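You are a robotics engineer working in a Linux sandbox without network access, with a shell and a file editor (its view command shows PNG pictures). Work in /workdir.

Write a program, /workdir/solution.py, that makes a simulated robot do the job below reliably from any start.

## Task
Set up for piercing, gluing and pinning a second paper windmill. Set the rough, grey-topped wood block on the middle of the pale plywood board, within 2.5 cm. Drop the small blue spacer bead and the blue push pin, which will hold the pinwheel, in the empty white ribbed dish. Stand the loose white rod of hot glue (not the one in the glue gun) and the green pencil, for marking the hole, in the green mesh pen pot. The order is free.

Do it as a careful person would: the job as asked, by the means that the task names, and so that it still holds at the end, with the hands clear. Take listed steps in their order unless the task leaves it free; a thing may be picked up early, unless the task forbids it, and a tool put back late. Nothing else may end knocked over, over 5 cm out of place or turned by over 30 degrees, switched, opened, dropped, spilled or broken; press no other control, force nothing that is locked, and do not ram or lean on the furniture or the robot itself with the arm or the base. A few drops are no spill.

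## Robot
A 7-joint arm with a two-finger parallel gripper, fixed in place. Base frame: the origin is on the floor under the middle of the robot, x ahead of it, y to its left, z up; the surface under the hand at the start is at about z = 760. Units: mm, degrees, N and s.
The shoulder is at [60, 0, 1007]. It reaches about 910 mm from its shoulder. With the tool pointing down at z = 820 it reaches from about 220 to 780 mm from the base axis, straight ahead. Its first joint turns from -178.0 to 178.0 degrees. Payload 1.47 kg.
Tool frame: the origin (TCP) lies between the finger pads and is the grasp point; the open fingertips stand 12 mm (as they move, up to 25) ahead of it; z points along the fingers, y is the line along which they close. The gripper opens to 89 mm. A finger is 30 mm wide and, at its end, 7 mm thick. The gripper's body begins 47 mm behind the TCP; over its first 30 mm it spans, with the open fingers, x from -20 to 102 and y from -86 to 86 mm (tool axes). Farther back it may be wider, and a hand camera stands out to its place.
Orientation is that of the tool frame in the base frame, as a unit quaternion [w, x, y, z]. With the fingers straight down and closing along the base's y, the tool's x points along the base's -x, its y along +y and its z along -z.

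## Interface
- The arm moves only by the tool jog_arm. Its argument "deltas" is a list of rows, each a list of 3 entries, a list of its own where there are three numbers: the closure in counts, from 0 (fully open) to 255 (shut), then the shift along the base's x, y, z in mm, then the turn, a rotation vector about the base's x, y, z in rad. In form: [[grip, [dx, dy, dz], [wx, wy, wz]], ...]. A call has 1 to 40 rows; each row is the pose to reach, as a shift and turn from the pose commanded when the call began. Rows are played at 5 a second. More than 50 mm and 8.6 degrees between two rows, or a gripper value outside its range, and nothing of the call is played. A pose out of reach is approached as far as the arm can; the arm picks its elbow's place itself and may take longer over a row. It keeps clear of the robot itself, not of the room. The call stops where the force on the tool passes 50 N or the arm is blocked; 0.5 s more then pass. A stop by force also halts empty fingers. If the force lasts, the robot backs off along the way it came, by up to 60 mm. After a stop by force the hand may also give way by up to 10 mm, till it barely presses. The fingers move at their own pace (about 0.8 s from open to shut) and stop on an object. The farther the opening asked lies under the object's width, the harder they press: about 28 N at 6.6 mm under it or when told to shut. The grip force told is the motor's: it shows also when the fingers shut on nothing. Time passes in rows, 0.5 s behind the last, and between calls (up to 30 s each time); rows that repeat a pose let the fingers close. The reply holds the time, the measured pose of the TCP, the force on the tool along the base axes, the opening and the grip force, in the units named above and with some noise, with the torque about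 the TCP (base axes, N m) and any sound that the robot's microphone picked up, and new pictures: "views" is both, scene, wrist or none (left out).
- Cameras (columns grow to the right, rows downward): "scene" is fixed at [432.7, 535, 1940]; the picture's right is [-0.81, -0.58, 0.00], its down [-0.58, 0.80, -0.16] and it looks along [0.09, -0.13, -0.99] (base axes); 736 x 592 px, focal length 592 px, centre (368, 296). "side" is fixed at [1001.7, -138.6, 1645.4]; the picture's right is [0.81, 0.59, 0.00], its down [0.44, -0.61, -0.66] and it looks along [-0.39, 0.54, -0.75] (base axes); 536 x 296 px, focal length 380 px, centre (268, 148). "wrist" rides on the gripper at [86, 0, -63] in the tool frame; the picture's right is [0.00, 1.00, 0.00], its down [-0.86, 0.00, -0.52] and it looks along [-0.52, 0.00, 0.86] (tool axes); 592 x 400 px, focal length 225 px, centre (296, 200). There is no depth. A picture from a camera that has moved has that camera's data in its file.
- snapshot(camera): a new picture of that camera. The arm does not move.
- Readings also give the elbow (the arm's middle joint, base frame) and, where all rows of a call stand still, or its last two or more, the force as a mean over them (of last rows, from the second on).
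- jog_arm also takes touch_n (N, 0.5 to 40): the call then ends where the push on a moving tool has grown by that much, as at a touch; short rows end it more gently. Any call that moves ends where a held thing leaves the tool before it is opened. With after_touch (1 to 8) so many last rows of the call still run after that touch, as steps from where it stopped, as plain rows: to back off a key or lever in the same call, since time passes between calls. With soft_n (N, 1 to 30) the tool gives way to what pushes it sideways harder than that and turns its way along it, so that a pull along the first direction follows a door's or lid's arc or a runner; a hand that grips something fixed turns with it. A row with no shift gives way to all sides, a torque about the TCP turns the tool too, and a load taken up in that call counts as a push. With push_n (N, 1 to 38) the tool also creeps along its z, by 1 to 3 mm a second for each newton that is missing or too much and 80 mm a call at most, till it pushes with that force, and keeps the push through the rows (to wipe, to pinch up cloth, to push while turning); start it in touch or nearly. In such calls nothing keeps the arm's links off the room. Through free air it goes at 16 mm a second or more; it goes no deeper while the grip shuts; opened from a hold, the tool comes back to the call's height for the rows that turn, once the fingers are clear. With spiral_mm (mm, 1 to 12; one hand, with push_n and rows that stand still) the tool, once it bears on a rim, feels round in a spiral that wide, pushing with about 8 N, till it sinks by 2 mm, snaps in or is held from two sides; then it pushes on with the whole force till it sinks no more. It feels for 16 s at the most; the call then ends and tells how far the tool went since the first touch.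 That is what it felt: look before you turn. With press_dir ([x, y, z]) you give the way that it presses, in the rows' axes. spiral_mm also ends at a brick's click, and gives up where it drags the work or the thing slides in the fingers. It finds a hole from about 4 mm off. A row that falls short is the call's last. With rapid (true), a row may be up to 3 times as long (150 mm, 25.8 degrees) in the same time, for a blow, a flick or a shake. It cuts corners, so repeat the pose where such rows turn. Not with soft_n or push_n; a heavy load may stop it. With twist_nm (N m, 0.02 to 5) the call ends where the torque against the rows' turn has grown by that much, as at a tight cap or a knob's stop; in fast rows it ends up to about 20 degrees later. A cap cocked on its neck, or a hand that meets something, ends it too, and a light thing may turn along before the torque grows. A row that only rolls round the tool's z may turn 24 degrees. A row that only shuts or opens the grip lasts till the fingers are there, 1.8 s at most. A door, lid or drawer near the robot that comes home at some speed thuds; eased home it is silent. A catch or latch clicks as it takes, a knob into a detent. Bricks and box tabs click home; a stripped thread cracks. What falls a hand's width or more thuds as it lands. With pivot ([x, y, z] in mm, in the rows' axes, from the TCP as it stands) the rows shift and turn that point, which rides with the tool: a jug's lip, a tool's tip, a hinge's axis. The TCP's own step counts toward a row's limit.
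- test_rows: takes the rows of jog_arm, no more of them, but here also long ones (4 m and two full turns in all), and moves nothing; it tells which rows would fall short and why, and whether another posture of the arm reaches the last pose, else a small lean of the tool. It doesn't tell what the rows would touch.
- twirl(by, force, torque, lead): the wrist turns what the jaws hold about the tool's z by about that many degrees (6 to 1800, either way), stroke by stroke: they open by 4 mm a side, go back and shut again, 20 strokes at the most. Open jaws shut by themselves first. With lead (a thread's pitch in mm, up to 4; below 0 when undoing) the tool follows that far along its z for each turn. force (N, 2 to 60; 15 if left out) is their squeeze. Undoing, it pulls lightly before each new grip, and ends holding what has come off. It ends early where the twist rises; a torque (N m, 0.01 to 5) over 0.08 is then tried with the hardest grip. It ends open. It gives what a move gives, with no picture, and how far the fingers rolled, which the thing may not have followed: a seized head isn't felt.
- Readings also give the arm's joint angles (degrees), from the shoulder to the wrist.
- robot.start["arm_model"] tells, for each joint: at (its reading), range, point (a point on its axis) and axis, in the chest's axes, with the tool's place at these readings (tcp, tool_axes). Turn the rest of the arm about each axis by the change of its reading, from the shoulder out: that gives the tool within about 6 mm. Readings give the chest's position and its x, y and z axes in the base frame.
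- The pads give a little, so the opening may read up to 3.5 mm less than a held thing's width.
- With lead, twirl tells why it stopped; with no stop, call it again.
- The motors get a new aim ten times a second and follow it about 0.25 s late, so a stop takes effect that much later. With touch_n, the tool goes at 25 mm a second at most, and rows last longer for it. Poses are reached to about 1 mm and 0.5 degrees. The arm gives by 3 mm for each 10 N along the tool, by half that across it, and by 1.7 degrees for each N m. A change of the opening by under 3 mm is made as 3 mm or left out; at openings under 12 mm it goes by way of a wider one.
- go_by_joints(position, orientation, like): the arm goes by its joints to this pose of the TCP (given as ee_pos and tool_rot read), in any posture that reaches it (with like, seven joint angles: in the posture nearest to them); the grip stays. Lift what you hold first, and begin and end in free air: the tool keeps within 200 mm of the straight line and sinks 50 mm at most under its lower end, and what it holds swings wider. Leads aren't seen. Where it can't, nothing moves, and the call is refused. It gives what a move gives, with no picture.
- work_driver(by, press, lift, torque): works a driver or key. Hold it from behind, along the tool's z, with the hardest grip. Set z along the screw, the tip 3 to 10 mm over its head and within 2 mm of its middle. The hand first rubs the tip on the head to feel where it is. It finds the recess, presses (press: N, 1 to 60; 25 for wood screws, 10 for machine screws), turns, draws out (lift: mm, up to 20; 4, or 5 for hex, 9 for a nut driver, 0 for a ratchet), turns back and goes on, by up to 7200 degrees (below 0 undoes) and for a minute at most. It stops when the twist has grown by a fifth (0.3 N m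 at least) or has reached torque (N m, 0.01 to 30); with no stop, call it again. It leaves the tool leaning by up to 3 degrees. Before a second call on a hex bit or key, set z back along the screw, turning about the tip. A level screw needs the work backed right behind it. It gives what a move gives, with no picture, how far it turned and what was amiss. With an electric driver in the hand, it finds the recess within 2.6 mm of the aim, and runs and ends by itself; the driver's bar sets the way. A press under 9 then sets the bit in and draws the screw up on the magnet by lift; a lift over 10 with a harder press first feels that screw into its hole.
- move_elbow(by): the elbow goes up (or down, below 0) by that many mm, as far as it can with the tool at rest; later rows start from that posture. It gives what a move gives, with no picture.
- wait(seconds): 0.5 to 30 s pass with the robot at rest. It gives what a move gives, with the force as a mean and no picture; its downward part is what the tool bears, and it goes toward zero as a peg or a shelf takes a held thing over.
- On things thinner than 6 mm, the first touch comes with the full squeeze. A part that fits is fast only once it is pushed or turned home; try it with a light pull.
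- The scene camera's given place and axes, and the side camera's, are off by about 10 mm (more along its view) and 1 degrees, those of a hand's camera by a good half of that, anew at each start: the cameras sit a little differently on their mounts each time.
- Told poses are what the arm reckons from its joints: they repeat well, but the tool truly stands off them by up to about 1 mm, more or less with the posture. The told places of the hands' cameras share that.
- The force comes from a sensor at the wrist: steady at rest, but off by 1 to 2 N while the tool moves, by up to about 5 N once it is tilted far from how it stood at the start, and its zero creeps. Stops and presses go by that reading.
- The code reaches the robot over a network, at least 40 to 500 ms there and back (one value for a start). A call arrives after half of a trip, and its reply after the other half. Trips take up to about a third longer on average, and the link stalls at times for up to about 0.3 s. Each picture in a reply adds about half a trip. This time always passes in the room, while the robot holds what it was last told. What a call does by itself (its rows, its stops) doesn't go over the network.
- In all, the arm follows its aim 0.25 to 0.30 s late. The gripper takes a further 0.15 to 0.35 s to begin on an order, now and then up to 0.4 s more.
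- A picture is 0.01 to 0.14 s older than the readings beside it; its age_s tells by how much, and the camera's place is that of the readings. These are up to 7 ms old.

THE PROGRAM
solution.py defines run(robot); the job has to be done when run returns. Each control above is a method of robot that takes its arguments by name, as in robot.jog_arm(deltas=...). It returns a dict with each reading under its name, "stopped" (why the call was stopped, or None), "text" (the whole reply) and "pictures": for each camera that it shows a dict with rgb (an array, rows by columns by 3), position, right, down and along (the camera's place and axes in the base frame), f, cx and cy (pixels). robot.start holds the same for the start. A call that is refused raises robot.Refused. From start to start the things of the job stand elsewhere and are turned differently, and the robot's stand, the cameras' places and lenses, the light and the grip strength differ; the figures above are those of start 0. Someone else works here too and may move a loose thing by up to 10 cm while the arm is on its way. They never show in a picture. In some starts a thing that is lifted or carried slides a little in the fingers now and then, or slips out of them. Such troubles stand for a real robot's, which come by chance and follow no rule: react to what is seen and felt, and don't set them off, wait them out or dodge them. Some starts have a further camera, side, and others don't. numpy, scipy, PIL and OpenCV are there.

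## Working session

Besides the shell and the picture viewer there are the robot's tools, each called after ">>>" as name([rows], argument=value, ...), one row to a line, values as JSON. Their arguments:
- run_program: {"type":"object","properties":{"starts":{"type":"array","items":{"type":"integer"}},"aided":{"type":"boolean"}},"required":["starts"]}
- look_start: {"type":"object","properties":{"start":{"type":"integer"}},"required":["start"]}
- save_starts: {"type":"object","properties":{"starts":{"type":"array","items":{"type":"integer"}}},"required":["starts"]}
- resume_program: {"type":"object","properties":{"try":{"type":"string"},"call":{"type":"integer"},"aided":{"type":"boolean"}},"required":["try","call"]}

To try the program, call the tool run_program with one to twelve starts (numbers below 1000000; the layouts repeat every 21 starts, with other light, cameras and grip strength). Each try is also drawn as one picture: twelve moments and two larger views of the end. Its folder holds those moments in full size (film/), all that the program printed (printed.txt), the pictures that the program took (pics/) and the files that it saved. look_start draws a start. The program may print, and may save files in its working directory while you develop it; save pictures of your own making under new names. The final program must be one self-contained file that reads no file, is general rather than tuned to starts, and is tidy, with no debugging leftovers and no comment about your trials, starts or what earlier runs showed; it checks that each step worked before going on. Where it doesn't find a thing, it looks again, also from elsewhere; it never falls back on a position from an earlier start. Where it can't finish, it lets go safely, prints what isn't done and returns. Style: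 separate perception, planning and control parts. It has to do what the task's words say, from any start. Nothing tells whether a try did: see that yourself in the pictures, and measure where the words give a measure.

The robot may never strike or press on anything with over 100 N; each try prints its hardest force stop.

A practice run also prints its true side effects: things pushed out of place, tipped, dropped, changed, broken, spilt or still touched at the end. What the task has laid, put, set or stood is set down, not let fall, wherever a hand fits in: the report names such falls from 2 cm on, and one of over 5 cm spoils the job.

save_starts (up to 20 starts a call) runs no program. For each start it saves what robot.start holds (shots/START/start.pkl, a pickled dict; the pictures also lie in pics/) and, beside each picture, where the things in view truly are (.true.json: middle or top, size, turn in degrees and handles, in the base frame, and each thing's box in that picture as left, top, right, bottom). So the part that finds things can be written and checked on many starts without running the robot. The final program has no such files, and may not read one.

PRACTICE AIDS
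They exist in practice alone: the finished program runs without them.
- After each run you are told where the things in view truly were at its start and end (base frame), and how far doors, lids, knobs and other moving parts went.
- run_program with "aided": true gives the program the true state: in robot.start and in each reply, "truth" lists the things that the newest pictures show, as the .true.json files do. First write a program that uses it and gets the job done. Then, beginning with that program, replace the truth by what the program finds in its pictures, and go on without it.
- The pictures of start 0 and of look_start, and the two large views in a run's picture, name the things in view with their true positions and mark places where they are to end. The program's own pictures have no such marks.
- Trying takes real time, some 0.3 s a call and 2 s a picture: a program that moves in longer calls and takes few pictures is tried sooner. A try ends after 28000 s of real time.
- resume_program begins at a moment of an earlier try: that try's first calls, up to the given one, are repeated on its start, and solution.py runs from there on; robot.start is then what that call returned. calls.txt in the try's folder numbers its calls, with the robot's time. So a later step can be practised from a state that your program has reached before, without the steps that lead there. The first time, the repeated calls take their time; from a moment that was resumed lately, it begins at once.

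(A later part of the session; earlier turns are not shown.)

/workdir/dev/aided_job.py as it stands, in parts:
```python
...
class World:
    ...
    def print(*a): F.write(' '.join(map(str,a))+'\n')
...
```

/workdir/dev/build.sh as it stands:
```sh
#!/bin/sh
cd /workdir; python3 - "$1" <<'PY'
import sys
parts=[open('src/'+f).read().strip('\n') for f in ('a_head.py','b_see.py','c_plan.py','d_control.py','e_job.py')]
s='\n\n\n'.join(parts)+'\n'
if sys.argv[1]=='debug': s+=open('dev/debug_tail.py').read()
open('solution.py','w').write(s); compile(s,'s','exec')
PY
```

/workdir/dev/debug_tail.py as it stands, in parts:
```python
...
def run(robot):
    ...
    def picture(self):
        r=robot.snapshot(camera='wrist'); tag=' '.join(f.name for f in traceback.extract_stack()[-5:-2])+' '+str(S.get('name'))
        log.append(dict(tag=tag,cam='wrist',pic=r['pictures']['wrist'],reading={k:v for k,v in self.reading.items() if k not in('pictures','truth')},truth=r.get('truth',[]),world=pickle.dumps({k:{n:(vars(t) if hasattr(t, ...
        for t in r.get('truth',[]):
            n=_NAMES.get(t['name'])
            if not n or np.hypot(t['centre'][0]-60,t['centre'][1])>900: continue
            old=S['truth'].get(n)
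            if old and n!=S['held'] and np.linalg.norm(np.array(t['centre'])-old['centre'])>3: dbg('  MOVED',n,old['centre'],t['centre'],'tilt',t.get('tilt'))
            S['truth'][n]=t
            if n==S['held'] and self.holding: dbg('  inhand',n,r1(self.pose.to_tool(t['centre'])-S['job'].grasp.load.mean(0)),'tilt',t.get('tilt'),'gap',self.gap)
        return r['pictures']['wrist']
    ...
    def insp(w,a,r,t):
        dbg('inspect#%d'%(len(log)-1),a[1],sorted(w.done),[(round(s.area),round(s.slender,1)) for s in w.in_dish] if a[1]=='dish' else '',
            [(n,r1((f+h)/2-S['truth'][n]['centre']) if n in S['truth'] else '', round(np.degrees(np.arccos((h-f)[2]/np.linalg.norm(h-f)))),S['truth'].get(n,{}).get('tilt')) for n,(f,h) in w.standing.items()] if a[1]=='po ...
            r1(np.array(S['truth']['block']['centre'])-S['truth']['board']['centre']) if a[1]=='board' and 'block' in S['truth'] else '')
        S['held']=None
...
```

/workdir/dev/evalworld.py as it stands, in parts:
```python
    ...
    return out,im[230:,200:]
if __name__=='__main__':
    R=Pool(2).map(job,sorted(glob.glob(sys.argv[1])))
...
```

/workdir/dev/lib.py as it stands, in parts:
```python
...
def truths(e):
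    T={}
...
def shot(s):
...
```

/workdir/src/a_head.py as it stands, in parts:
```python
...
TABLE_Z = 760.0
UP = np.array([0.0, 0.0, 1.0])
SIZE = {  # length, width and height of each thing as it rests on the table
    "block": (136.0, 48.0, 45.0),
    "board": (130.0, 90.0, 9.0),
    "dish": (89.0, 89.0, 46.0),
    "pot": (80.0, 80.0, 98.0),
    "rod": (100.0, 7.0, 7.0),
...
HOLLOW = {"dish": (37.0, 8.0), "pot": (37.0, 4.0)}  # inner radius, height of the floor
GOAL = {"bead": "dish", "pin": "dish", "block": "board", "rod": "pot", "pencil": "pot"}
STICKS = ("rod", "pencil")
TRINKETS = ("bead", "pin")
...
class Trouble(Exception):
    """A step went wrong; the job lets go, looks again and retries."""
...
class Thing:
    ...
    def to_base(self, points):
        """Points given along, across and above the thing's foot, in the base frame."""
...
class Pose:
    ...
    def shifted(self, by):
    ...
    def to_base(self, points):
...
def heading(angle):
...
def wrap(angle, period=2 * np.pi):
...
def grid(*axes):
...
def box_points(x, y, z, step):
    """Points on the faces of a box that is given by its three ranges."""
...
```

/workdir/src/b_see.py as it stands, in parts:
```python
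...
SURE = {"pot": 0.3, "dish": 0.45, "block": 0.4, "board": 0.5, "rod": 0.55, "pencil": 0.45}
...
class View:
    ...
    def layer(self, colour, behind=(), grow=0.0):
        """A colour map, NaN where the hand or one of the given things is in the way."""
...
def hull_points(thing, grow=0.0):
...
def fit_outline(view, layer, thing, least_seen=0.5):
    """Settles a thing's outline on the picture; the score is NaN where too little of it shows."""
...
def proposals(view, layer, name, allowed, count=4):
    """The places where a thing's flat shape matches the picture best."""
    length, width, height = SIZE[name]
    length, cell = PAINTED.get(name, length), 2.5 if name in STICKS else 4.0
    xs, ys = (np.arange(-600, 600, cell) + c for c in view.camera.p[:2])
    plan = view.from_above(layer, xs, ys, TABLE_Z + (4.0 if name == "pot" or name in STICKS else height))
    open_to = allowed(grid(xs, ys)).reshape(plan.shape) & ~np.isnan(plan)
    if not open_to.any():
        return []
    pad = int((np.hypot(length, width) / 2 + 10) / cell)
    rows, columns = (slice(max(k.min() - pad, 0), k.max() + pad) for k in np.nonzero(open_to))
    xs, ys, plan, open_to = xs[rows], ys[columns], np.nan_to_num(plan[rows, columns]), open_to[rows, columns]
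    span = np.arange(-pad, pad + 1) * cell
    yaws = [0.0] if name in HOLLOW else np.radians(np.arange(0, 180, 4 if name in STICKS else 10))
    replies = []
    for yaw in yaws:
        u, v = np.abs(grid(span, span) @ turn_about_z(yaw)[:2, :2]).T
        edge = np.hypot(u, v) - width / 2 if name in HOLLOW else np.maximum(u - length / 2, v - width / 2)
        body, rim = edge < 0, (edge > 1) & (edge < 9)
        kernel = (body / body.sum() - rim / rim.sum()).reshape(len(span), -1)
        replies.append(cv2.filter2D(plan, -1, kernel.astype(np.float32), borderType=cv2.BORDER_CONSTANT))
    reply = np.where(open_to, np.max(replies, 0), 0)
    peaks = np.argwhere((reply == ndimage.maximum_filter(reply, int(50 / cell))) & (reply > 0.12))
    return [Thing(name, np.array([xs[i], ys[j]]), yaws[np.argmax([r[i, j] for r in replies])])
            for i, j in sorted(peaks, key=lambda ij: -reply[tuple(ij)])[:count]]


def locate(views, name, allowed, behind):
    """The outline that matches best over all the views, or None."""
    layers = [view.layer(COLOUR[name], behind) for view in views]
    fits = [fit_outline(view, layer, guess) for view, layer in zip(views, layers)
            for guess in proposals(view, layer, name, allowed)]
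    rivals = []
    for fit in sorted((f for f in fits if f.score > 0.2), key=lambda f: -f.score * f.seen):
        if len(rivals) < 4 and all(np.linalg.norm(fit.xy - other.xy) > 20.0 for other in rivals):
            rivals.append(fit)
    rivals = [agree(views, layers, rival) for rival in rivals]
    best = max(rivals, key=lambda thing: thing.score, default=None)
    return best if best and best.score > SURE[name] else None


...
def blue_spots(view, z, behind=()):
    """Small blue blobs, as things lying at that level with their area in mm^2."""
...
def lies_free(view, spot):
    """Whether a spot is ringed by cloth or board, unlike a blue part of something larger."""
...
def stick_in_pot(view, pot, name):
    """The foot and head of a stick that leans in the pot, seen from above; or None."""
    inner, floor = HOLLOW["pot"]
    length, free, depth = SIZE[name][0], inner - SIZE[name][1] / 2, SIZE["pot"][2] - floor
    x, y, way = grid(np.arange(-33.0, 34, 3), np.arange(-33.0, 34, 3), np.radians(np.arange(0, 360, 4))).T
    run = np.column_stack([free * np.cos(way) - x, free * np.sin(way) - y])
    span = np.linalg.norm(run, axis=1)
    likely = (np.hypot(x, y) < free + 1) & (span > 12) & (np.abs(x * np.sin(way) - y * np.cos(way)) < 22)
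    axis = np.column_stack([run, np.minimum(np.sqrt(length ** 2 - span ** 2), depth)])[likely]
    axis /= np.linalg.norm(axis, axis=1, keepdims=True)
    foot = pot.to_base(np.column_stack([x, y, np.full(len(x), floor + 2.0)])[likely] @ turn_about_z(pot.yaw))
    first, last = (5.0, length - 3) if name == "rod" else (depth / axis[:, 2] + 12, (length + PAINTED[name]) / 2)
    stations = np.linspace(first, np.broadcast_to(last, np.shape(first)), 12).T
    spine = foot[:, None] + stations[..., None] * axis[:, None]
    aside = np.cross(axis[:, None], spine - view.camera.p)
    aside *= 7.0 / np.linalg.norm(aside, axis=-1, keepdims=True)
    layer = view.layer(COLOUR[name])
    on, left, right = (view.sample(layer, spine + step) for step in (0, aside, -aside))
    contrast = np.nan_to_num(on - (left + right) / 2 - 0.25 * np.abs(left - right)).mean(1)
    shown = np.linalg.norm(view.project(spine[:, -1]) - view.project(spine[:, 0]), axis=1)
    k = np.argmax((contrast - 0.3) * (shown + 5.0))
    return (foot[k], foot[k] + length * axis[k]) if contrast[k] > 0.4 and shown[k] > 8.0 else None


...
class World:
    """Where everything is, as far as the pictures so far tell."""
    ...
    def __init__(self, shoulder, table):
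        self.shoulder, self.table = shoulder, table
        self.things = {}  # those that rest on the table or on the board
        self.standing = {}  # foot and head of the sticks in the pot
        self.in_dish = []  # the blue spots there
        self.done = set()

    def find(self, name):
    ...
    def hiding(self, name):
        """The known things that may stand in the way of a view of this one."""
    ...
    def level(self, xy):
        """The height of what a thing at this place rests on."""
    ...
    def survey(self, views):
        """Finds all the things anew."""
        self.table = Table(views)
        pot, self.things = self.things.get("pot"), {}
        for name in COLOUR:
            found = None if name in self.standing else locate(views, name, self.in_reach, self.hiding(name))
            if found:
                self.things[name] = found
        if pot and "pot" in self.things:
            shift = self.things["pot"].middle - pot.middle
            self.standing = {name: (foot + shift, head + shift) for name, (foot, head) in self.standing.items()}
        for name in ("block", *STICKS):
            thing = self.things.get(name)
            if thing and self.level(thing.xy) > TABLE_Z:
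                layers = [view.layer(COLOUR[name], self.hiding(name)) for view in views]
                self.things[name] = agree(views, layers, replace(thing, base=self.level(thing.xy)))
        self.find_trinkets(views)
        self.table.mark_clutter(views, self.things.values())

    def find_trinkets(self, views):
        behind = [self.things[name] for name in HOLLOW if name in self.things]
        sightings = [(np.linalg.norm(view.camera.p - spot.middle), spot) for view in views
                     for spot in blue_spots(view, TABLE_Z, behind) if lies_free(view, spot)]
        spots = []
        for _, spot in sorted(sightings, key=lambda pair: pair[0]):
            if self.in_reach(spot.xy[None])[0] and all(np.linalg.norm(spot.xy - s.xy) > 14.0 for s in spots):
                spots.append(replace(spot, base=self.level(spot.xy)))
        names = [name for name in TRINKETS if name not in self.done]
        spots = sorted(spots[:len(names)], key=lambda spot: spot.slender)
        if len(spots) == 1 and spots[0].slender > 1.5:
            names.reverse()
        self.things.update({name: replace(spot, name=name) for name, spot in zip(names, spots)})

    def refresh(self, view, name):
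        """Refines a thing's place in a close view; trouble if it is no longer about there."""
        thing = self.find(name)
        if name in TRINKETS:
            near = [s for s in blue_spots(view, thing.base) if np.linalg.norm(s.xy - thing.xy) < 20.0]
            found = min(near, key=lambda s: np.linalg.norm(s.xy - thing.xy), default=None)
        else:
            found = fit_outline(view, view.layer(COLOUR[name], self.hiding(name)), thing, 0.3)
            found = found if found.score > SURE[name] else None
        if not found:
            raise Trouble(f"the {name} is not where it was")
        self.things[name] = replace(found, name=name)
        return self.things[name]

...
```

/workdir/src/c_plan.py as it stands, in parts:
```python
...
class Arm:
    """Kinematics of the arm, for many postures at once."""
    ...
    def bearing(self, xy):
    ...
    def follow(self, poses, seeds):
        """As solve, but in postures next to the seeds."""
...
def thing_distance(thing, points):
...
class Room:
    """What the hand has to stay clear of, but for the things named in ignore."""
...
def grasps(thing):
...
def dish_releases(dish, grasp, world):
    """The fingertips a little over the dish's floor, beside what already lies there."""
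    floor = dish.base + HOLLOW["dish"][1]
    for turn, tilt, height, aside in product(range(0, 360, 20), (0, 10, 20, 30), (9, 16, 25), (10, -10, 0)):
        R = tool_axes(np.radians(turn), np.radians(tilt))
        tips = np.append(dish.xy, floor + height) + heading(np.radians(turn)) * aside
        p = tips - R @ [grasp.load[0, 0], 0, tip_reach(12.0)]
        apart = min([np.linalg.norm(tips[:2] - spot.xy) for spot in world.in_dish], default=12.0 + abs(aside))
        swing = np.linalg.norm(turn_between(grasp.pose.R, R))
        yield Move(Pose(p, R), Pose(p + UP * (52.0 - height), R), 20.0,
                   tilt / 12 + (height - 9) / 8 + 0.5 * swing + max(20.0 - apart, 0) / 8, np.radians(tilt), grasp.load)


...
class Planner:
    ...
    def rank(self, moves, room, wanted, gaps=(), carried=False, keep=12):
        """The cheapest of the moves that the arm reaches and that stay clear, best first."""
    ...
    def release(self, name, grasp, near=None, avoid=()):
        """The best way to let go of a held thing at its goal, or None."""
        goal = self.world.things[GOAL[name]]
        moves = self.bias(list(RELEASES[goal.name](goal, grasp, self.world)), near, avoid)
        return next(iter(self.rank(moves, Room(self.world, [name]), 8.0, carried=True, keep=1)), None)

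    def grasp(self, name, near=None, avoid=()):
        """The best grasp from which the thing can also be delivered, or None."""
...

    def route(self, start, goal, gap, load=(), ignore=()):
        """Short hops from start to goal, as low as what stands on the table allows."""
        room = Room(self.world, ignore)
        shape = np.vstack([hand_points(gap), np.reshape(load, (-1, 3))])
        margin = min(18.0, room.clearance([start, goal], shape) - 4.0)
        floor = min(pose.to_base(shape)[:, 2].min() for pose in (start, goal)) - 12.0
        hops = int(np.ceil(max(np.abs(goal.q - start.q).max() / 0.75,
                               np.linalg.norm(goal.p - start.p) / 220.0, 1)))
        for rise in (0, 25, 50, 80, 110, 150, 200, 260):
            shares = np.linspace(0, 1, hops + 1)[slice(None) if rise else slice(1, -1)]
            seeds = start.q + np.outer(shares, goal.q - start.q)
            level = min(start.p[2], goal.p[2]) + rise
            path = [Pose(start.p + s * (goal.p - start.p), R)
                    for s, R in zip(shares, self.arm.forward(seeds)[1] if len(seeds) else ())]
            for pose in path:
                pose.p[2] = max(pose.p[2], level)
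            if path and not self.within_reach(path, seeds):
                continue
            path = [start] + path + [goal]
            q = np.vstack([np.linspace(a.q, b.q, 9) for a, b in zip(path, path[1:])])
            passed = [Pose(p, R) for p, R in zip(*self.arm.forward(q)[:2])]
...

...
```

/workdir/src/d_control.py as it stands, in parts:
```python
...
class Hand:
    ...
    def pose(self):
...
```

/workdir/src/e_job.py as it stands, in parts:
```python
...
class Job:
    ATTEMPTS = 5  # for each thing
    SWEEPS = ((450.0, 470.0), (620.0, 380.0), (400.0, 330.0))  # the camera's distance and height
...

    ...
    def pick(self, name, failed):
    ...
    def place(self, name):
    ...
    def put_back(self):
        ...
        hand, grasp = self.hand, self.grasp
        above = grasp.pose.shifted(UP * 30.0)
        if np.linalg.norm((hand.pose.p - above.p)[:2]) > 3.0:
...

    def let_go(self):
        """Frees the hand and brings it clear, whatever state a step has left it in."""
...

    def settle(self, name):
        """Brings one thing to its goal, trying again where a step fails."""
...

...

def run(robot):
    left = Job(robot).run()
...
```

View /workdir/view/a.png

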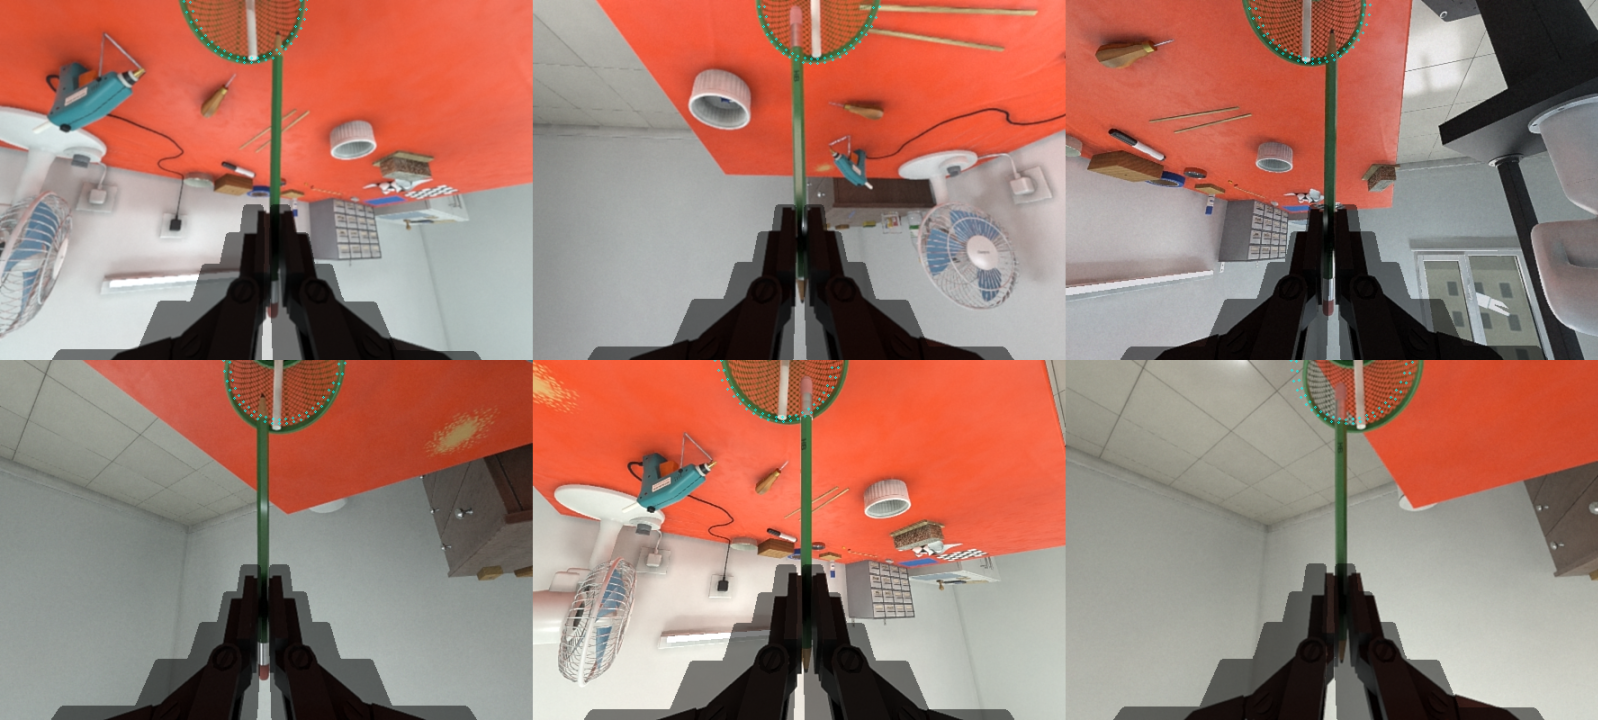

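```bash
cd /workdir; python3 - <<'EOF'
s=open('src/b_see.py').read()
# locate with a hint
s=s.replace('''def locate(views, name, allowed, behind):
    """The outline that matches best over all the views, or None."""''','''def locate(views, name, allowed, behind, last=None):
    """The outline that matches best over all the views, or None; its last place is tried too."""''')
s=s.replace("for guess in proposals(view, layer, name, allowed)]","for guess in proposals(view, layer, name, allowed) + ([replace(last, base=TABLE_Z)] if last else [])]")
s=s.replace("open_to = allowed(grid(xs, ys)).reshape(plan.shape) & ~np.isnan(plan)","in_picture = ndimage.binary_fill_holes(~np.isnan(plan))\n    open_to = allowed(grid(xs, ys)).reshape(plan.shape) & in_picture")
s=s.replace('''        pot, self.things = self.things.get("pot"), {}
        for name in COLOUR:
            found = None if name in self.standing else locate(views, name, self.in_reach, self.hiding(name))
            if found:
                self.things[name] = found
        if pot and "pot" in self.things:
            shift = self.things["pot"].middle - pot.middle
''','''        last, self.things = self.things, {}
        for name in (name for name in COLOUR if name not in self.standing):
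            found = locate(views, name, self.in_reach, self.hiding(name), last.get(name))
            if found:
                self.things[name] = found
        if "pot" in last and "pot" in self.things:
            shift = self.things["pot"].middle - last["pot"].middle
''')
s=s.replace("& (span > 12) &","& (span > (12 if name == \"rod\" else 45)) &")
a=s.index('    def refresh(self')
s=s[:a]+'''    def refit(self, view, name, least_seen):
        """The thing as a close view shows it about its known place, or None."""
        thing = self.find(name)
        if name in TRINKETS:
            near = [s for s in blue_spots(view, thing.base) if np.linalg.norm(s.xy - thing.xy) < 20.0]
            return min((replace(s, name=name) for s in near), key=lambda s: np.linalg.norm(s.xy - thing.xy),
                       default=None)
        fit = fit_outline(view, view.layer(COLOUR[name], self.hiding(name)), thing, least_seen)
        return fit if fit.score > SURE[name] else None

    def refresh(self, view, name):
        """Refines a thing's place, and those of tall things in view; trouble if it is gone."""
        for other in ("pot", "dish", "block"):
            if other != name and other in self.things:
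                self.things[other] = self.refit(view, other, 0.7) or self.things[other]
        found = self.refit(view, name, 0.1 if name == "pot" else 0.3)
        if not found:
            raise Trouble(f"the {name} is not where it was")
        self.things[name] = found
        return found

    def expect(self, name, points, along):
        """Notes where a thing was let go, until it is seen there."""
        if name in STICKS:
            self.standing[name] = (points[0], points[-1])
        elif name in TRINKETS:
            self.dropped_in.add(name)
        else:
            yaw = np.arctan2(along[1], along[0])
            self.things[name] = Thing(name, points[:, :2].mean(0), yaw, self.find("board").top)

    def inspect(self, view, goal):
        """Judges from a view from above which things are in or on a goal."""
        self.done -= {name for name in GOAL if GOAL[name] == goal}
        self.done |= set({"board": self.on_board, "dish": self.dish_contents, "pot": self.pot_contents}[goal](view))

    def on_board(self, view):
        block = self.refresh(view, "block")
        return ["block"] if np.linalg.norm(block.xy - self.refresh(view, "board").xy) < 12.0 else []

    def pot_contents(self, view):
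        pot = self.refresh(view, "pot")
        seen = {name: stick_in_pot(view, pot, name) for name in STICKS if name not in self.things}
        self.standing = {name: ends for name, ends in seen.items() if ends}
        return self.standing

    def dish_contents(self, view):
        """One trinket may cover the other; it counts if it was let go there and lies nowhere near."""
        dish, (inner, floor) = self.refresh(view, "dish"), HOLLOW["dish"]
        spots = blue_spots(view, dish.base + floor, [self.things[n] for n in TRINKETS if n in self.things])
        self.in_dish = [spot for spot in spots if np.linalg.norm(spot.xy - dish.xy) < inner]
        count = sum(1 + (spot.area > 190.0) for spot in self.in_dish)
        if count and not any(lies_free(view, s) for s in spots if np.linalg.norm(s.xy - dish.xy) > inner):
            count = max(count, len(self.dropped_in))
        away = [name for name in TRINKETS if name not in self.things]
        return sorted(away, key=lambda name: name not in self.dropped_in)[:count]
'''
s=s.replace('''        self.done = set()
''','''        self.dropped_in = set()  # the trinkets that were let go there
        self.done = set()
''')
s=s.replace('''        self.things.update({name: replace(spot, name=name) for name, spot in zip(names, spots)})
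''','''        self.things.update({name: replace(spot, name=name) for name, spot in zip(names, spots)})
        self.dropped_in -= set(self.things)
''')
open('src/b_see.py','w').write(s)

s=open('src/c_plan.py').read()
s=s.replace("(9, 16, 25), (10, -10, 0))","(9, 16, 25), (9, -9, 0))").replace("Pose(p + UP * (52.0 - height), R), 20.0,","Pose(p + UP * (52.0 - height), R), 18.0,")
s=s.replace("default=12.0 + abs(aside))","default=9.0 + abs(aside))").replace("max(20.0 - apart, 0) / 8","max(18.0 - apart, 0) / 5")
s=s.replace("Room(self.world, [name]), 8.0, carried=True","Room(self.world, [name]), 7.0, carried=True")
s=s.replace('''    def route(self''','''    def above(self, pose, height):
        """The pose raised, in the posture next to its own."""
        raised = pose.shifted(UP * height)
        self.arm.follow([raised], [pose.q])
        return raised

    def route(self''')
open('src/c_plan.py','w').write(s)

s=open('src/e_job.py').read()
s=s.replace("above = grasp.pose.shifted(UP * 30.0)","above = self.planner.above(grasp.pose, 30.0)")
a=s.index('    def settle(self'); b=s.index('def run(robot)')
s=s[:a]+'''    def attempt(self, name, failed):
        """One go at bringing a thing to its goal."""
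        goal, world = GOAL[name], self.world
        if self.stale or name not in world.things or goal not in world.things:
            self.survey([goal] if name in world.standing else [name, goal])
        if name == "block" and world.level(world.find(name).xy) > TABLE_Z or name not in world.things:
            self.inspect(goal)
            if name in world.done:
                return
        self.pick(name, failed)
        self.place(name)
        self.inspect(goal)
        if name not in world.done:
            raise Trouble(f"it is not seen at its place ({goal})")

    def settle(self, name):
        """Tries again where a step fails, as long as attempts are left."""
        failed = []
        while name not in self.world.done and self.attempts[name] < self.ATTEMPTS:
            self.attempts[name] += 1
            try:
                self.attempt(name, failed)
            except Trouble as trouble:
                print(f"{name}: {trouble}")
                self.let_go()

    def review(self):
        """Checks that what was done still holds."""
        for goal in self.LOOK_HEIGHT:
            try:
                if any(GOAL[name] == goal for name in self.world.done):
                    self.inspect(goal)
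            except Trouble as trouble:
                print(f"{goal}: {trouble}")
                self.let_go()

    def run(self):
        """Returns the things that are not at their goals."""
        while True:
            for name in GOAL:
                self.settle(name)
            self.review()
            left = [name for name in GOAL if name not in self.world.done]
            if all(self.attempts[name] >= self.ATTEMPTS for name in left):
                return left
            self.stale = True


'''+s[b:]
s=s.replace("ATTEMPTS = 5","ATTEMPTS = 6")
open('src/e_job.py','w').write(s)
s=open('dev/debug_tail.py').read()
s=s.replace("tag=' '.join(f.name for f in traceback.extract_stack()[-5:-2])","tag=' '.join(f.name for f in traceback.extract_stack()[:-2] if f.name in('sweep','calibrate','inspect','pick','place','hover','review'))").replace("round(s.slender,1)","round(float(s.slender),1)")
s=s.replace("world=pickle.dumps(","mount=S['job'].mount,world=pickle.dumps(")
open('dev/debug_tail.py','w').write(s)
EOF
dev/build.sh debug
cat > dev/perturb.py <<'EOF'
# how often the planner finds no way, for true layouts with one thing moved by up to 10 cm
from lib import *
from multiprocessing import Pool
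class Flat:
    def distance(s,p): return np.full(len(p),999.)
def layout(s):
    T={}
    for k in (s,s+21):
        if k<40:
            for e in shot(k).values(): T.update(truths(e))
    return T
def job(a):
    s,seed=a; rng=np.random.default_rng(seed); st=shot(s)['wrist']['reading']; arm=Arm(st); T=layout(s); out=[]
    b=0 if s==8 else np.pi/4; edge=min(t.xy@heading(b)[:2] for t in T.values())-10
    w=World(arm.shoulder,Flat()); pl=Planner(arm,w)
    for n in GOAL:
        if n not in T: continue
        for k in range(200):
            w.things=dict(T); m=n if rng.random()<0.7 else GOAL[n]
            t=replace(T[m],xy=T[m].xy+heading(rng.uniform(0,7))[:2]*rng.uniform(40,100),yaw=T[m].yaw+rng.uniform(-.4,.4))
            L,W,_=SIZE[m]; P=hull_points(t) if m in HOLLOW else t.to_base(box_points((-L/2,L/2),(-W/2,W/2),(0,1),5))
            if t.xy@heading(b)[:2]>edge and all(thing_distance(o,P).min()>10 for q,o in T.items() if q!=m): break
        w.things[m]=t
        if n in STICKS: 
            w.things['block']=replace(T['board'],name='block',base=769.)
            for q in TRINKETS: w.things.pop(q,None)
        g=pl.grasp(n)
        raw=pl.rank(grasps(w.things[n]),Room(w,[n]),12.,keep=1) if g is None else None
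        out.append((s,seed,n,m,None if g is None else round(float(g.cost),1),round(np.linalg.norm(w.things[n].xy-[60,0])),round(np.linalg.norm(w.things[GOAL[n]].xy-[60,0])),raw and round(float(raw[0].cost),1),round(np.degrees(wrap(w.things[n].yaw-arm.bearing(w.things[n].xy),np.pi)))))
    return out
if __name__=='__main__':
    R=sum(Pool(2).map(job,[(s,s+100*k) for s in range(21) for k in range(int(sys.argv[1]))],1),[])
    for n in GOAL:
        r=[x for x in R if x[2]==n]; c=[x[4] for x in r if x[4] is not None]
        print(n,len(r),np.percentile(c,[50,90,100]),'none:',[x for x in r if x[4] is None],'high:',[x for x in r if x[4] and x[4]>12])
EOF
time OMP_NUM_THREADS=1 python3 dev/perturb.py 3
```

```text
bead 42 [0.3 1.2 2.4] none: [] high: []
pin 33 [0.2  0.46 1.5 ] none: [] high: []
block 63 [0.5  3.82 5.9 ] none: [(3, 203, 'block', 'block', None, 815, 667, [], 70)] high: []
rod 63 [ 5.4  5.7 14.2] none: [] high: [(5, 205, 'rod', 'rod', 13.3, 613, 671, None, -17), (11, 11, 'rod', 'rod', 14.2, 708, 609, None, 4)]
pencil 63 [2.   2.66 6.  ] none: [] high: []
real	1m40.126s
user	3m15.739s
sys	0m0.256s
```

>>> run_program(starts=[14,15,17,18,19,20,22,24], aided=true)

```text
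start 14: the program ran to its end; ended at 284 s after 166 calls; force stops 0; side effects: none; picture: runs/009_start14/film.png
truly, at the start (base frame, mm): rough wood block middle [154.0, 614.0, 782.0], turned -45.0 degrees; plywood base board middle [219.0, 386.0, 764.0], turned 138.0 degrees; spacer bead middle [310.0, 445.0, 763.0], turned -47.0 degrees; paint dish middle [501.0, 243.0, 783.0], turned 120.0 degrees; hot glue refill middle [417.0, 460.0, 763.0], turned -45.0 degrees; pen pot middle [586.0, 80.0, 809.0], turned -51.0 degrees; wooden windmill stand middle [912.0, 672.0, 782.0], turned -45.0 degrees; pencil middle [532.0, 393.0, 764.0], turned -31.0 degrees
truly, at the end (base frame, mm): rough wood block middle [224.0, 380.0, 791.0], turned -41.0 degrees; plywood base board middle [219.0, 386.0, 764.0], turned 138.0 degrees; spacer bead middle [504.0, 252.0, 771.0], turned -52.0 degrees; paint dish middle [501.0, 243.0, 783.0], turned 120.0 degrees; hot glue refill middle [576.0, 89.0, 811.0], turned -139.0 degrees; pen pot middle [586.0, 80.0, 809.0], turned -51.0 degrees; wooden windmill stand middle [912.0, 672.0, 782.0], turned -45.0 degrees; pencil middle [568.0, 84.0, 836.0], turned -50.0 degrees; bradawl middle [791.0, 230.0, 769.0], turned 133.0 degrees; bamboo stick middle [711.0, 378.0, 762.0], turned 48.0 degrees; bamboo stick middle [741.0, 362.0, 762.0], turned 42.0 degrees; glue gun switch middle [958.0, 152.0, 862.0], slid to 0.0 (shut 0.0, open 8.0); hot glue gun middle [933.0, 149.0, 810.0], turned -173.0 degrees; glue gun trigger middle [940.0, 150.0, 799.0], slid to -0.0 (shut 0.0, open 12.0)
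truly, parts that move: chequered pinwheel hub turns from 0 (shut) to 360 (open) degrees: 0 at the start, 0 to 0 on the way, 0 at the end; glue gun trigger slides from 0 (shut) to 12 (open) mm: -0 at the start, -0 to -0 on the way, -0 at the end; glue gun switch slides from 0 (shut) to 8 (open) mm: 0 at the start, 0 to 0 on the way, 0 at the end
Done: block on the board, bead and pin in the dish, rod and pencil in the pot.

start 15: the program ran to its end; ended at 243 s after 166 calls; force stops 0; side effects: none; picture: runs/009_start15/film.png
truly, at the start (base frame, mm): rough wood block middle [53.0, 573.0, 782.0], turned -45.0 degrees; plywood base board middle [286.0, 341.0, 764.0], turned 102.0 degrees; spacer bead middle [388.0, 267.0, 763.0], turned -37.0 degrees; paint dish middle [614.0, 351.0, 783.0], turned 117.0 degrees; hot glue refill middle [452.0, 424.0, 763.0], turned -45.0 degrees; pen pot middle [645.0, 61.0, 809.0], turned 85.0 degrees; wooden windmill stand middle [947.0, 637.0, 782.0], turned -45.0 degrees; pencil middle [509.0, 297.0, 764.0], turned 114.0 degrees
truly, at the end (base frame, mm): rough wood block middle [286.0, 340.0, 791.0], turned -78.0 degrees; plywood base board middle [286.0, 341.0, 764.0], turned 102.0 degrees; spacer bead middle [622.0, 353.0, 771.0], turned -23.0 degrees; paint dish middle [614.0, 351.0, 783.0], turned 117.0 degrees; push pin middle [612.0, 349.0, 773.0], turned -53.0 degrees; hot glue refill middle [641.0, 75.0, 812.0], turned -157.0 degrees; pen pot middle [645.0, 61.0, 809.0], turned 85.0 degrees; wooden windmill stand middle [947.0, 637.0, 782.0], turned -45.0 degrees; pencil middle [635.0, 75.0, 836.0], turned 107.0 degrees; bradawl middle [827.0, 195.0, 769.0], turned 133.0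 degrees; bamboo stick middle [746.0, 343.0, 762.0], turned 48.0 degrees; bamboo stick middle [776.0, 327.0, 762.0], turned 42.0 degrees; glue gun switch middle [993.0, 117.0, 862.0], slid to 0.0 (shut 0.0, open 8.0); hot glue gun middle [968.0, 114.0, 810.0], turned -173.0 degrees; glue gun trigger middle [975.0, 115.0, 799.0], slid to -0.0 (shut 0.0, open 12.0)
truly, parts that move: glue gun trigger slides from 0 (shut) to 12 (open) mm: -0 at the start, -0 to -0 on the way, -0 at the end; glue gun switch slides from 0 (shut) to 8 (open) mm: 0 at the start, 0 to 0 on the way, 0 at the end; chequered pinwheel hub turns from 0 (shut) to 360 (open) degrees: 0 at the start, 0 to 0 on the way, 0 at the end
Done: block on the board, bead and pin in the dish, rod and pencil in the pot.

start 17: the program ran to its end; ended at 288 s after 189 calls; force stops 0; side effects: none; picture: runs/009_start17/film.png
truly, at the start (base frame, mm): rough wood block middle [375.0, 547.0, 782.0], turned -45.0 degrees; plywood base board middle [226.0, 661.0, 764.0], turned 175.0 degrees; spacer bead middle [174.0, 487.0, 763.0], turned 97.0 degrees; paint dish middle [607.0, 111.0, 783.0], turned -61.0 degrees; push pin middle [430.0, 331.0, 764.0], turned -45.0 degrees; hot glue refill middle [452.0, 495.0, 763.0], turned -45.0 degrees; pen pot middle [721.0, 41.0, 809.0], turned -68.0 degrees; wooden windmill stand middle [947.0, 707.0, 782.0], turned -45.0 degrees; pencil middle [588.0, 393.0, 764.0], turned 94.0 degrees
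truly, at the end (base frame, mm): rough wood block middle [222.0, 657.0, 791.0], turned -5.0 degrees; plywood base board middle [226.0, 661.0, 764.0], turned 175.0 degrees; spacer bead middle [609.0, 119.0, 771.0], turned 109.0 degrees; paint dish middle [607.0, 111.0, 783.0], turned -61.0 degrees; push pin middle [615.0, 109.0, 772.0], turned 140.0 degrees; hot glue refill middle [718.0, 27.0, 811.0], turned 1.0 degrees; pen pot middle [721.0, 41.0, 809.0], turned -68.0 degrees; wooden windmill stand middle [947.0, 707.0, 782.0], turned -45.0 degrees; pencil middle [727.0, 24.0, 837.0], turned -95.0 degrees; bradawl middle [827.0, 266.0, 769.0], turned 133.0 degrees; glue gun switch middle [993.0, 188.0, 862.0], slid to 0.0 (shut 0.0, open 8.0); hot glue gun middle [968.0, 185.0, 810.0], turned -173.0 degrees; glue gun trigger middle [975.0, 186.0, 799.0], slid to -0.0 (shut 0.0, open 12.0); bamboo stick middle [776.0, 398.0, 762.0], turned 42.0 degrees; bamboo stick middle [746.0, 414.0, 762.0], turned 48.0 degrees
truly, parts that move: glue gun trigger slides from 0 (shut) to 12 (open) mm: -0 at the start, -0 to -0 on the way, -0 at the end; glue gun switch slides from 0 (shut) to 8 (open) mm: 0 at the start, 0 to 0 on the way, 0 at the end; chequered pinwheel hub turns from 0 (shut) to 360 (open) degrees: 0 at the start, 0 to 0 on the way, 0 at the end
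pencil: the pencil is not where it was
board: the board was not found
Done: block on the board, bead and pin in the dish, rod and pencil in the pot.

start 18: the program ran to its end; ended at 302 s after 161 calls; force stops 0; side effects: none; picture: runs/009_start18/film.png
truly, at the start (base frame, mm): rough wood block middle [150.0, 735.0, 782.0], turned -45.0 degrees; plywood base board middle [258.0, 503.0, 764.0], turned 64.0 degrees; paint dish middle [516.0, 194.0, 783.0], turned -60.0 degrees; hot glue refill middle [417.0, 530.0, 763.0], turned -45.0 degrees; pen pot middle [704.0, 137.0, 809.0], turned 177.0 degrees; wooden windmill stand middle [912.0, 743.0, 782.0], turned -45.0 degrees; pencil middle [520.0, 540.0, 764.0], turned -162.0 degrees
truly, at the end (base frame, mm): rough wood block middle [258.0, 498.0, 791.0], turned -116.0 degrees; plywood base board middle [258.0, 503.0, 764.0], turned 64.0 degrees; spacer bead middle [523.0, 197.0, 771.0], turned -61.0 degrees; paint dish middle [516.0, 194.0, 783.0], turned -60.0 degrees; push pin middle [513.0, 192.0, 773.0], turned -55.0 degrees; hot glue refill middle [707.0, 137.0, 803.0], turned -1.0 degrees; pen pot middle [704.0, 137.0, 809.0], turned 177.0 degrees; wooden windmill stand middle [912.0, 743.0, 782.0], turned -45.0 degrees; pencil middle [699.0, 117.0, 837.0], turned -69.0 degrees; bradawl middle [791.0, 301.0, 769.0], turned 133.0 degrees; hot glue gun middle [933.0, 220.0, 810.0], turned -173.0 degrees; glue gun trigger middle [939.0, 221.0, 799.0], slid to -0.0 (shut 0.0, open 12.0); bamboo stick middle [741.0, 433.0, 762.0], turned 42.0 degrees; bamboo stick middle [710.0, 449.0, 762.0], turned 48.0 degrees
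truly, parts that move: glue gun trigger slides from 0 (shut) to 12 (open) mm: -0 at the start, -0 to -0 on the way, -0 at the end; chequered pinwheel hub turns from 0 (shut) to 360 (open) degrees: 0 at the start, 0 to 0 on the way, 0 at the end
Done: block on the board, bead and pin in the dish, rod and pencil in the pot.

start 19: the program ran to its end; ended at 373 s after 236 calls; force stops 1, the hardest at 50 N; side effects: none; picture: runs/009_start19/film.png
truly, at the start (base frame, mm): rough wood block middle [254.0, 491.0, 782.0], turned -45.0 degrees; plywood base board middle [578.0, 408.0, 764.0], turned 138.0 degrees; spacer bead middle [445.0, 581.0, 763.0], turned -92.0 degrees; paint dish middle [498.0, 263.0, 783.0], turned 168.0 degrees; hot glue refill middle [488.0, 531.0, 763.0], turned -45.0 degrees; pen pot middle [790.0, 58.0, 809.0], turned -145.0 degrees; wooden windmill stand middle [983.0, 743.0, 782.0], turned -45.0 degrees; pencil middle [720.0, 298.0, 764.0], turned -144.0 degrees
truly, at the end (base frame, mm): rough wood block middle [576.0, 404.0, 791.0], turned -42.0 degrees; plywood base board middle [578.0, 408.0, 764.0], turned 138.0 degrees; paint dish middle [498.0, 263.0, 783.0], turned 168.0 degrees; hot glue refill middle [791.0, 43.0, 812.0], turned 21.0 degrees; pen pot middle [790.0, 58.0, 809.0], turned -145.0 degrees; wooden windmill stand middle [983.0, 743.0, 782.0], turned -45.0 degrees; pencil middle [800.0, 44.0, 836.0], turned -76.0 degrees; hot glue gun middle [1004.0, 220.0, 810.0], turned -173.0 degrees; bradawl middle [862.0, 301.0, 769.0], turned 133.0 degrees; glue gun trigger middle [1010.0, 221.0, 799.0], slid to -0.0 (shut 0.0, open 12.0); bamboo stick middle [812.0, 433.0, 762.0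], turned 42.0 degrees
truly, parts that move: chequered pinwheel hub turns from 0 (shut) to 360 (open) degrees: 0 at the start, 0 to 0 on the way, 0 at the end; glue gun trigger slides from 0 (shut) to 12 (open) mm: -0 at the start, -0 to -0 on the way, -0 at the end; glue gun switch slides from 0 (shut) to 8 (open) mm: 0 at the start, 0 to 0 on the way, 0 at the end
block: the block is not where it was
block: it slipped out of the fingers
pencil: it slipped out of the fingers
board: the board was not found
Done: block on the board, bead and pin in the dish, rod and pencil in the pot.

start 20: the program ran to its end; ended at 246 s after 163 calls; force stops 0; side effects: none; picture: runs/009_start20/film.png
truly, at the start (base frame, mm): rough wood block middle [182.0, 406.0, 782.0], turned -45.0 degrees; plywood base board middle [296.0, 479.0, 764.0], turned 46.0 degrees; paint dish middle [463.0, 247.0, 783.0], turned 137.0 degrees; push pin middle [395.0, 296.0, 764.0], turned -45.0 degrees; hot glue refill middle [417.0, 460.0, 763.0], turned -45.0 degrees; pen pot middle [698.0, 152.0, 809.0], turned 113.0 degrees; wooden windmill stand middle [912.0, 672.0, 782.0], turned -45.0 degrees; pencil middle [556.0, 296.0, 764.0], turned 142.0 degrees
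truly, at the end (base frame, mm): rough wood block middle [294.0, 476.0, 791.0], turned -135.0 degrees; plywood base board middle [296.0, 479.0, 764.0], turned 46.0 degrees; spacer bead middle [468.0, 248.0, 771.0], turned 114.0 degrees; paint dish middle [463.0, 247.0, 783.0], turned 137.0 degrees; push pin middle [458.0, 228.0, 773.0], turned 166.0 degrees; hot glue refill middle [701.0, 157.0, 807.0], turned -176.0 degrees; pen pot middle [698.0, 152.0, 809.0], turned 113.0 degrees; wooden windmill stand middle [912.0, 672.0, 782.0], turned -45.0 degrees; pencil middle [690.0, 167.0, 836.0], turned 101.0 degrees; bradawl middle [791.0, 230.0, 769.0], turned 133.0 degrees; bamboo stick middle [741.0, 362.0, 762.0], turned 42.0 degrees; bamboo stick middle [710.0, 379.0, 762.0], turned 48.0 degrees; hot glue gun middle [933.0, 150.0, 810.0], turned -173.0 degrees; glue gun trigger middle [940.0, 150.0, 799.0], slid to -0.0 (shut 0.0, open 12.0)
truly, parts that move: glue gun trigger slides from 0 (shut) to 12 (open) mm: -0 at the start, -0 to -0 on the way, -0 at the end; chequered pinwheel hub turns from 0 (shut) to 360 (open) degrees: 0 at the start, 0 to 0 on the way, 0 at the end
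Done: block on the board, bead and pin in the dish, rod and pencil in the pot.

start 22: the program ran to its end; ended at 287 s after 162 calls; force stops 0; side effects: none; picture: runs/009_start22/film.png
truly, at the start (base frame, mm): rough wood block middle [178.0, 664.0, 782.0], turned -45.0 degrees; plywood base board middle [404.0, 609.0, 764.0], turned -27.0 degrees; spacer bead middle [374.0, 489.0, 763.0], turned -57.0 degrees; paint dish middle [585.0, 429.0, 783.0], turned 178.0 degrees; push pin middle [430.0, 331.0, 764.0], turned -45.0 degrees; hot glue refill middle [452.0, 495.0, 763.0], turned -45.0 degrees; pen pot middle [735.0, 99.0, 809.0], turned -69.0 degrees; wooden windmill stand middle [947.0, 707.0, 782.0], turned -45.0 degrees; pencil middle [644.0, 195.0, 764.0], turned 57.0 degrees
truly, at the end (base frame, mm): rough wood block middle [406.0, 611.0, 791.0], turned -27.0 degrees; plywood base board middle [404.0, 609.0, 764.0], turned -27.0 degrees; spacer bead middle [586.0, 437.0, 771.0], turned -36.0 degrees; paint dish middle [585.0, 429.0, 783.0], turned 178.0 degrees; push pin middle [583.0, 427.0, 773.0], turned -55.0 degrees; hot glue refill middle [739.0, 115.0, 812.0], turned 162.0 degrees; pen pot middle [735.0, 99.0, 809.0], turned -69.0 degrees; wooden windmill stand middle [947.0, 707.0, 782.0], turned -45.0 degrees; pencil middle [729.0, 116.0, 836.0], turned -107.0 degrees; bradawl middle [827.0, 266.0, 769.0], turned 133.0 degrees; hot glue gun middle [968.0, 185.0, 810.0], turned -173.0 degrees; bamboo stick middle [776.0, 398.0, 762.0], turned 42.0 degrees; bamboo stick middle [746.0, 414.0, 762.0], turned 48.0 degrees
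truly, parts that move: chequered pinwheel hub turns from 0 (shut) to 360 (open) degrees: 0 at the start, 0 to 0 on the way, 0 at the end; glue gun switch slides from 0 (shut) to 8 (open) mm: 0 at the start, 0 to 0 on the way, 0 at the end; glue gun trigger slides from 0 (shut) to 12 (open) mm: -0 at the start, -0 to -0 on the way, -0 at the end
Done: block on the board, bead and pin in the dish, rod and pencil in the pot.

start 24: the program ran to its end; ended at 239 s after 164 calls; force stops 0; side effects: none; picture: runs/009_start24/film.png
truly, at the start (base frame, mm): rough wood block middle [213.0, 765.0, 782.0], turned -45.0 degrees; plywood base board middle [338.0, 606.0, 764.0], turned -125.0 degrees; spacer bead middle [540.0, 429.0, 763.0], turned 27.0 degrees; paint dish middle [498.0, 296.0, 783.0], turned -33.0 degrees; push pin middle [395.0, 367.0, 764.0], turned -45.0 degrees; hot glue refill middle [417.0, 530.0, 763.0], turned -45.0 degrees; pen pot middle [595.0, 171.0, 809.0], turned -6.0 degrees; wooden windmill stand middle [912.0, 743.0, 782.0], turned -45.0 degrees; pencil middle [302.0, 396.0, 764.0], turned 14.0 degrees
truly, at the end (base frame, mm): rough wood block middle [343.0, 607.0, 791.0], turned -125.0 degrees; plywood base board middle [339.0, 606.0, 764.0], turned -125.0 degrees; spacer bead middle [504.0, 302.0, 771.0], turned 9.0 degrees; paint dish middle [498.0, 296.0, 783.0], turned -33.0 degrees; push pin middle [496.0, 296.0, 774.0], turned -53.0 degrees; hot glue refill middle [583.0, 176.0, 811.0], turned -135.0 degrees; pen pot middle [595.0, 171.0, 809.0], turned -6.0 degrees; wooden windmill stand middle [912.0, 743.0, 782.0], turned -45.0 degrees; pencil middle [591.0, 156.0, 835.0], turned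 71.0 degrees; bradawl middle [791.0, 301.0, 769.0], turned 133.0 degrees; bamboo stick middle [710.0, 449.0, 762.0], turned 48.0 degrees; bamboo stick middle [741.0, 433.0, 762.0], turned 42.0 degrees; hot glue gun middle [933.0, 220.0, 810.0], turned -173.0 degrees
truly, parts that move: chequered pinwheel hub turns from 0 (shut) to 360 (open) degrees: 0 at the start, 0 to 0 on the way, 0 at the end
Done: block on the board, bead and pin in the dish, rod and pencil in the pot.
```

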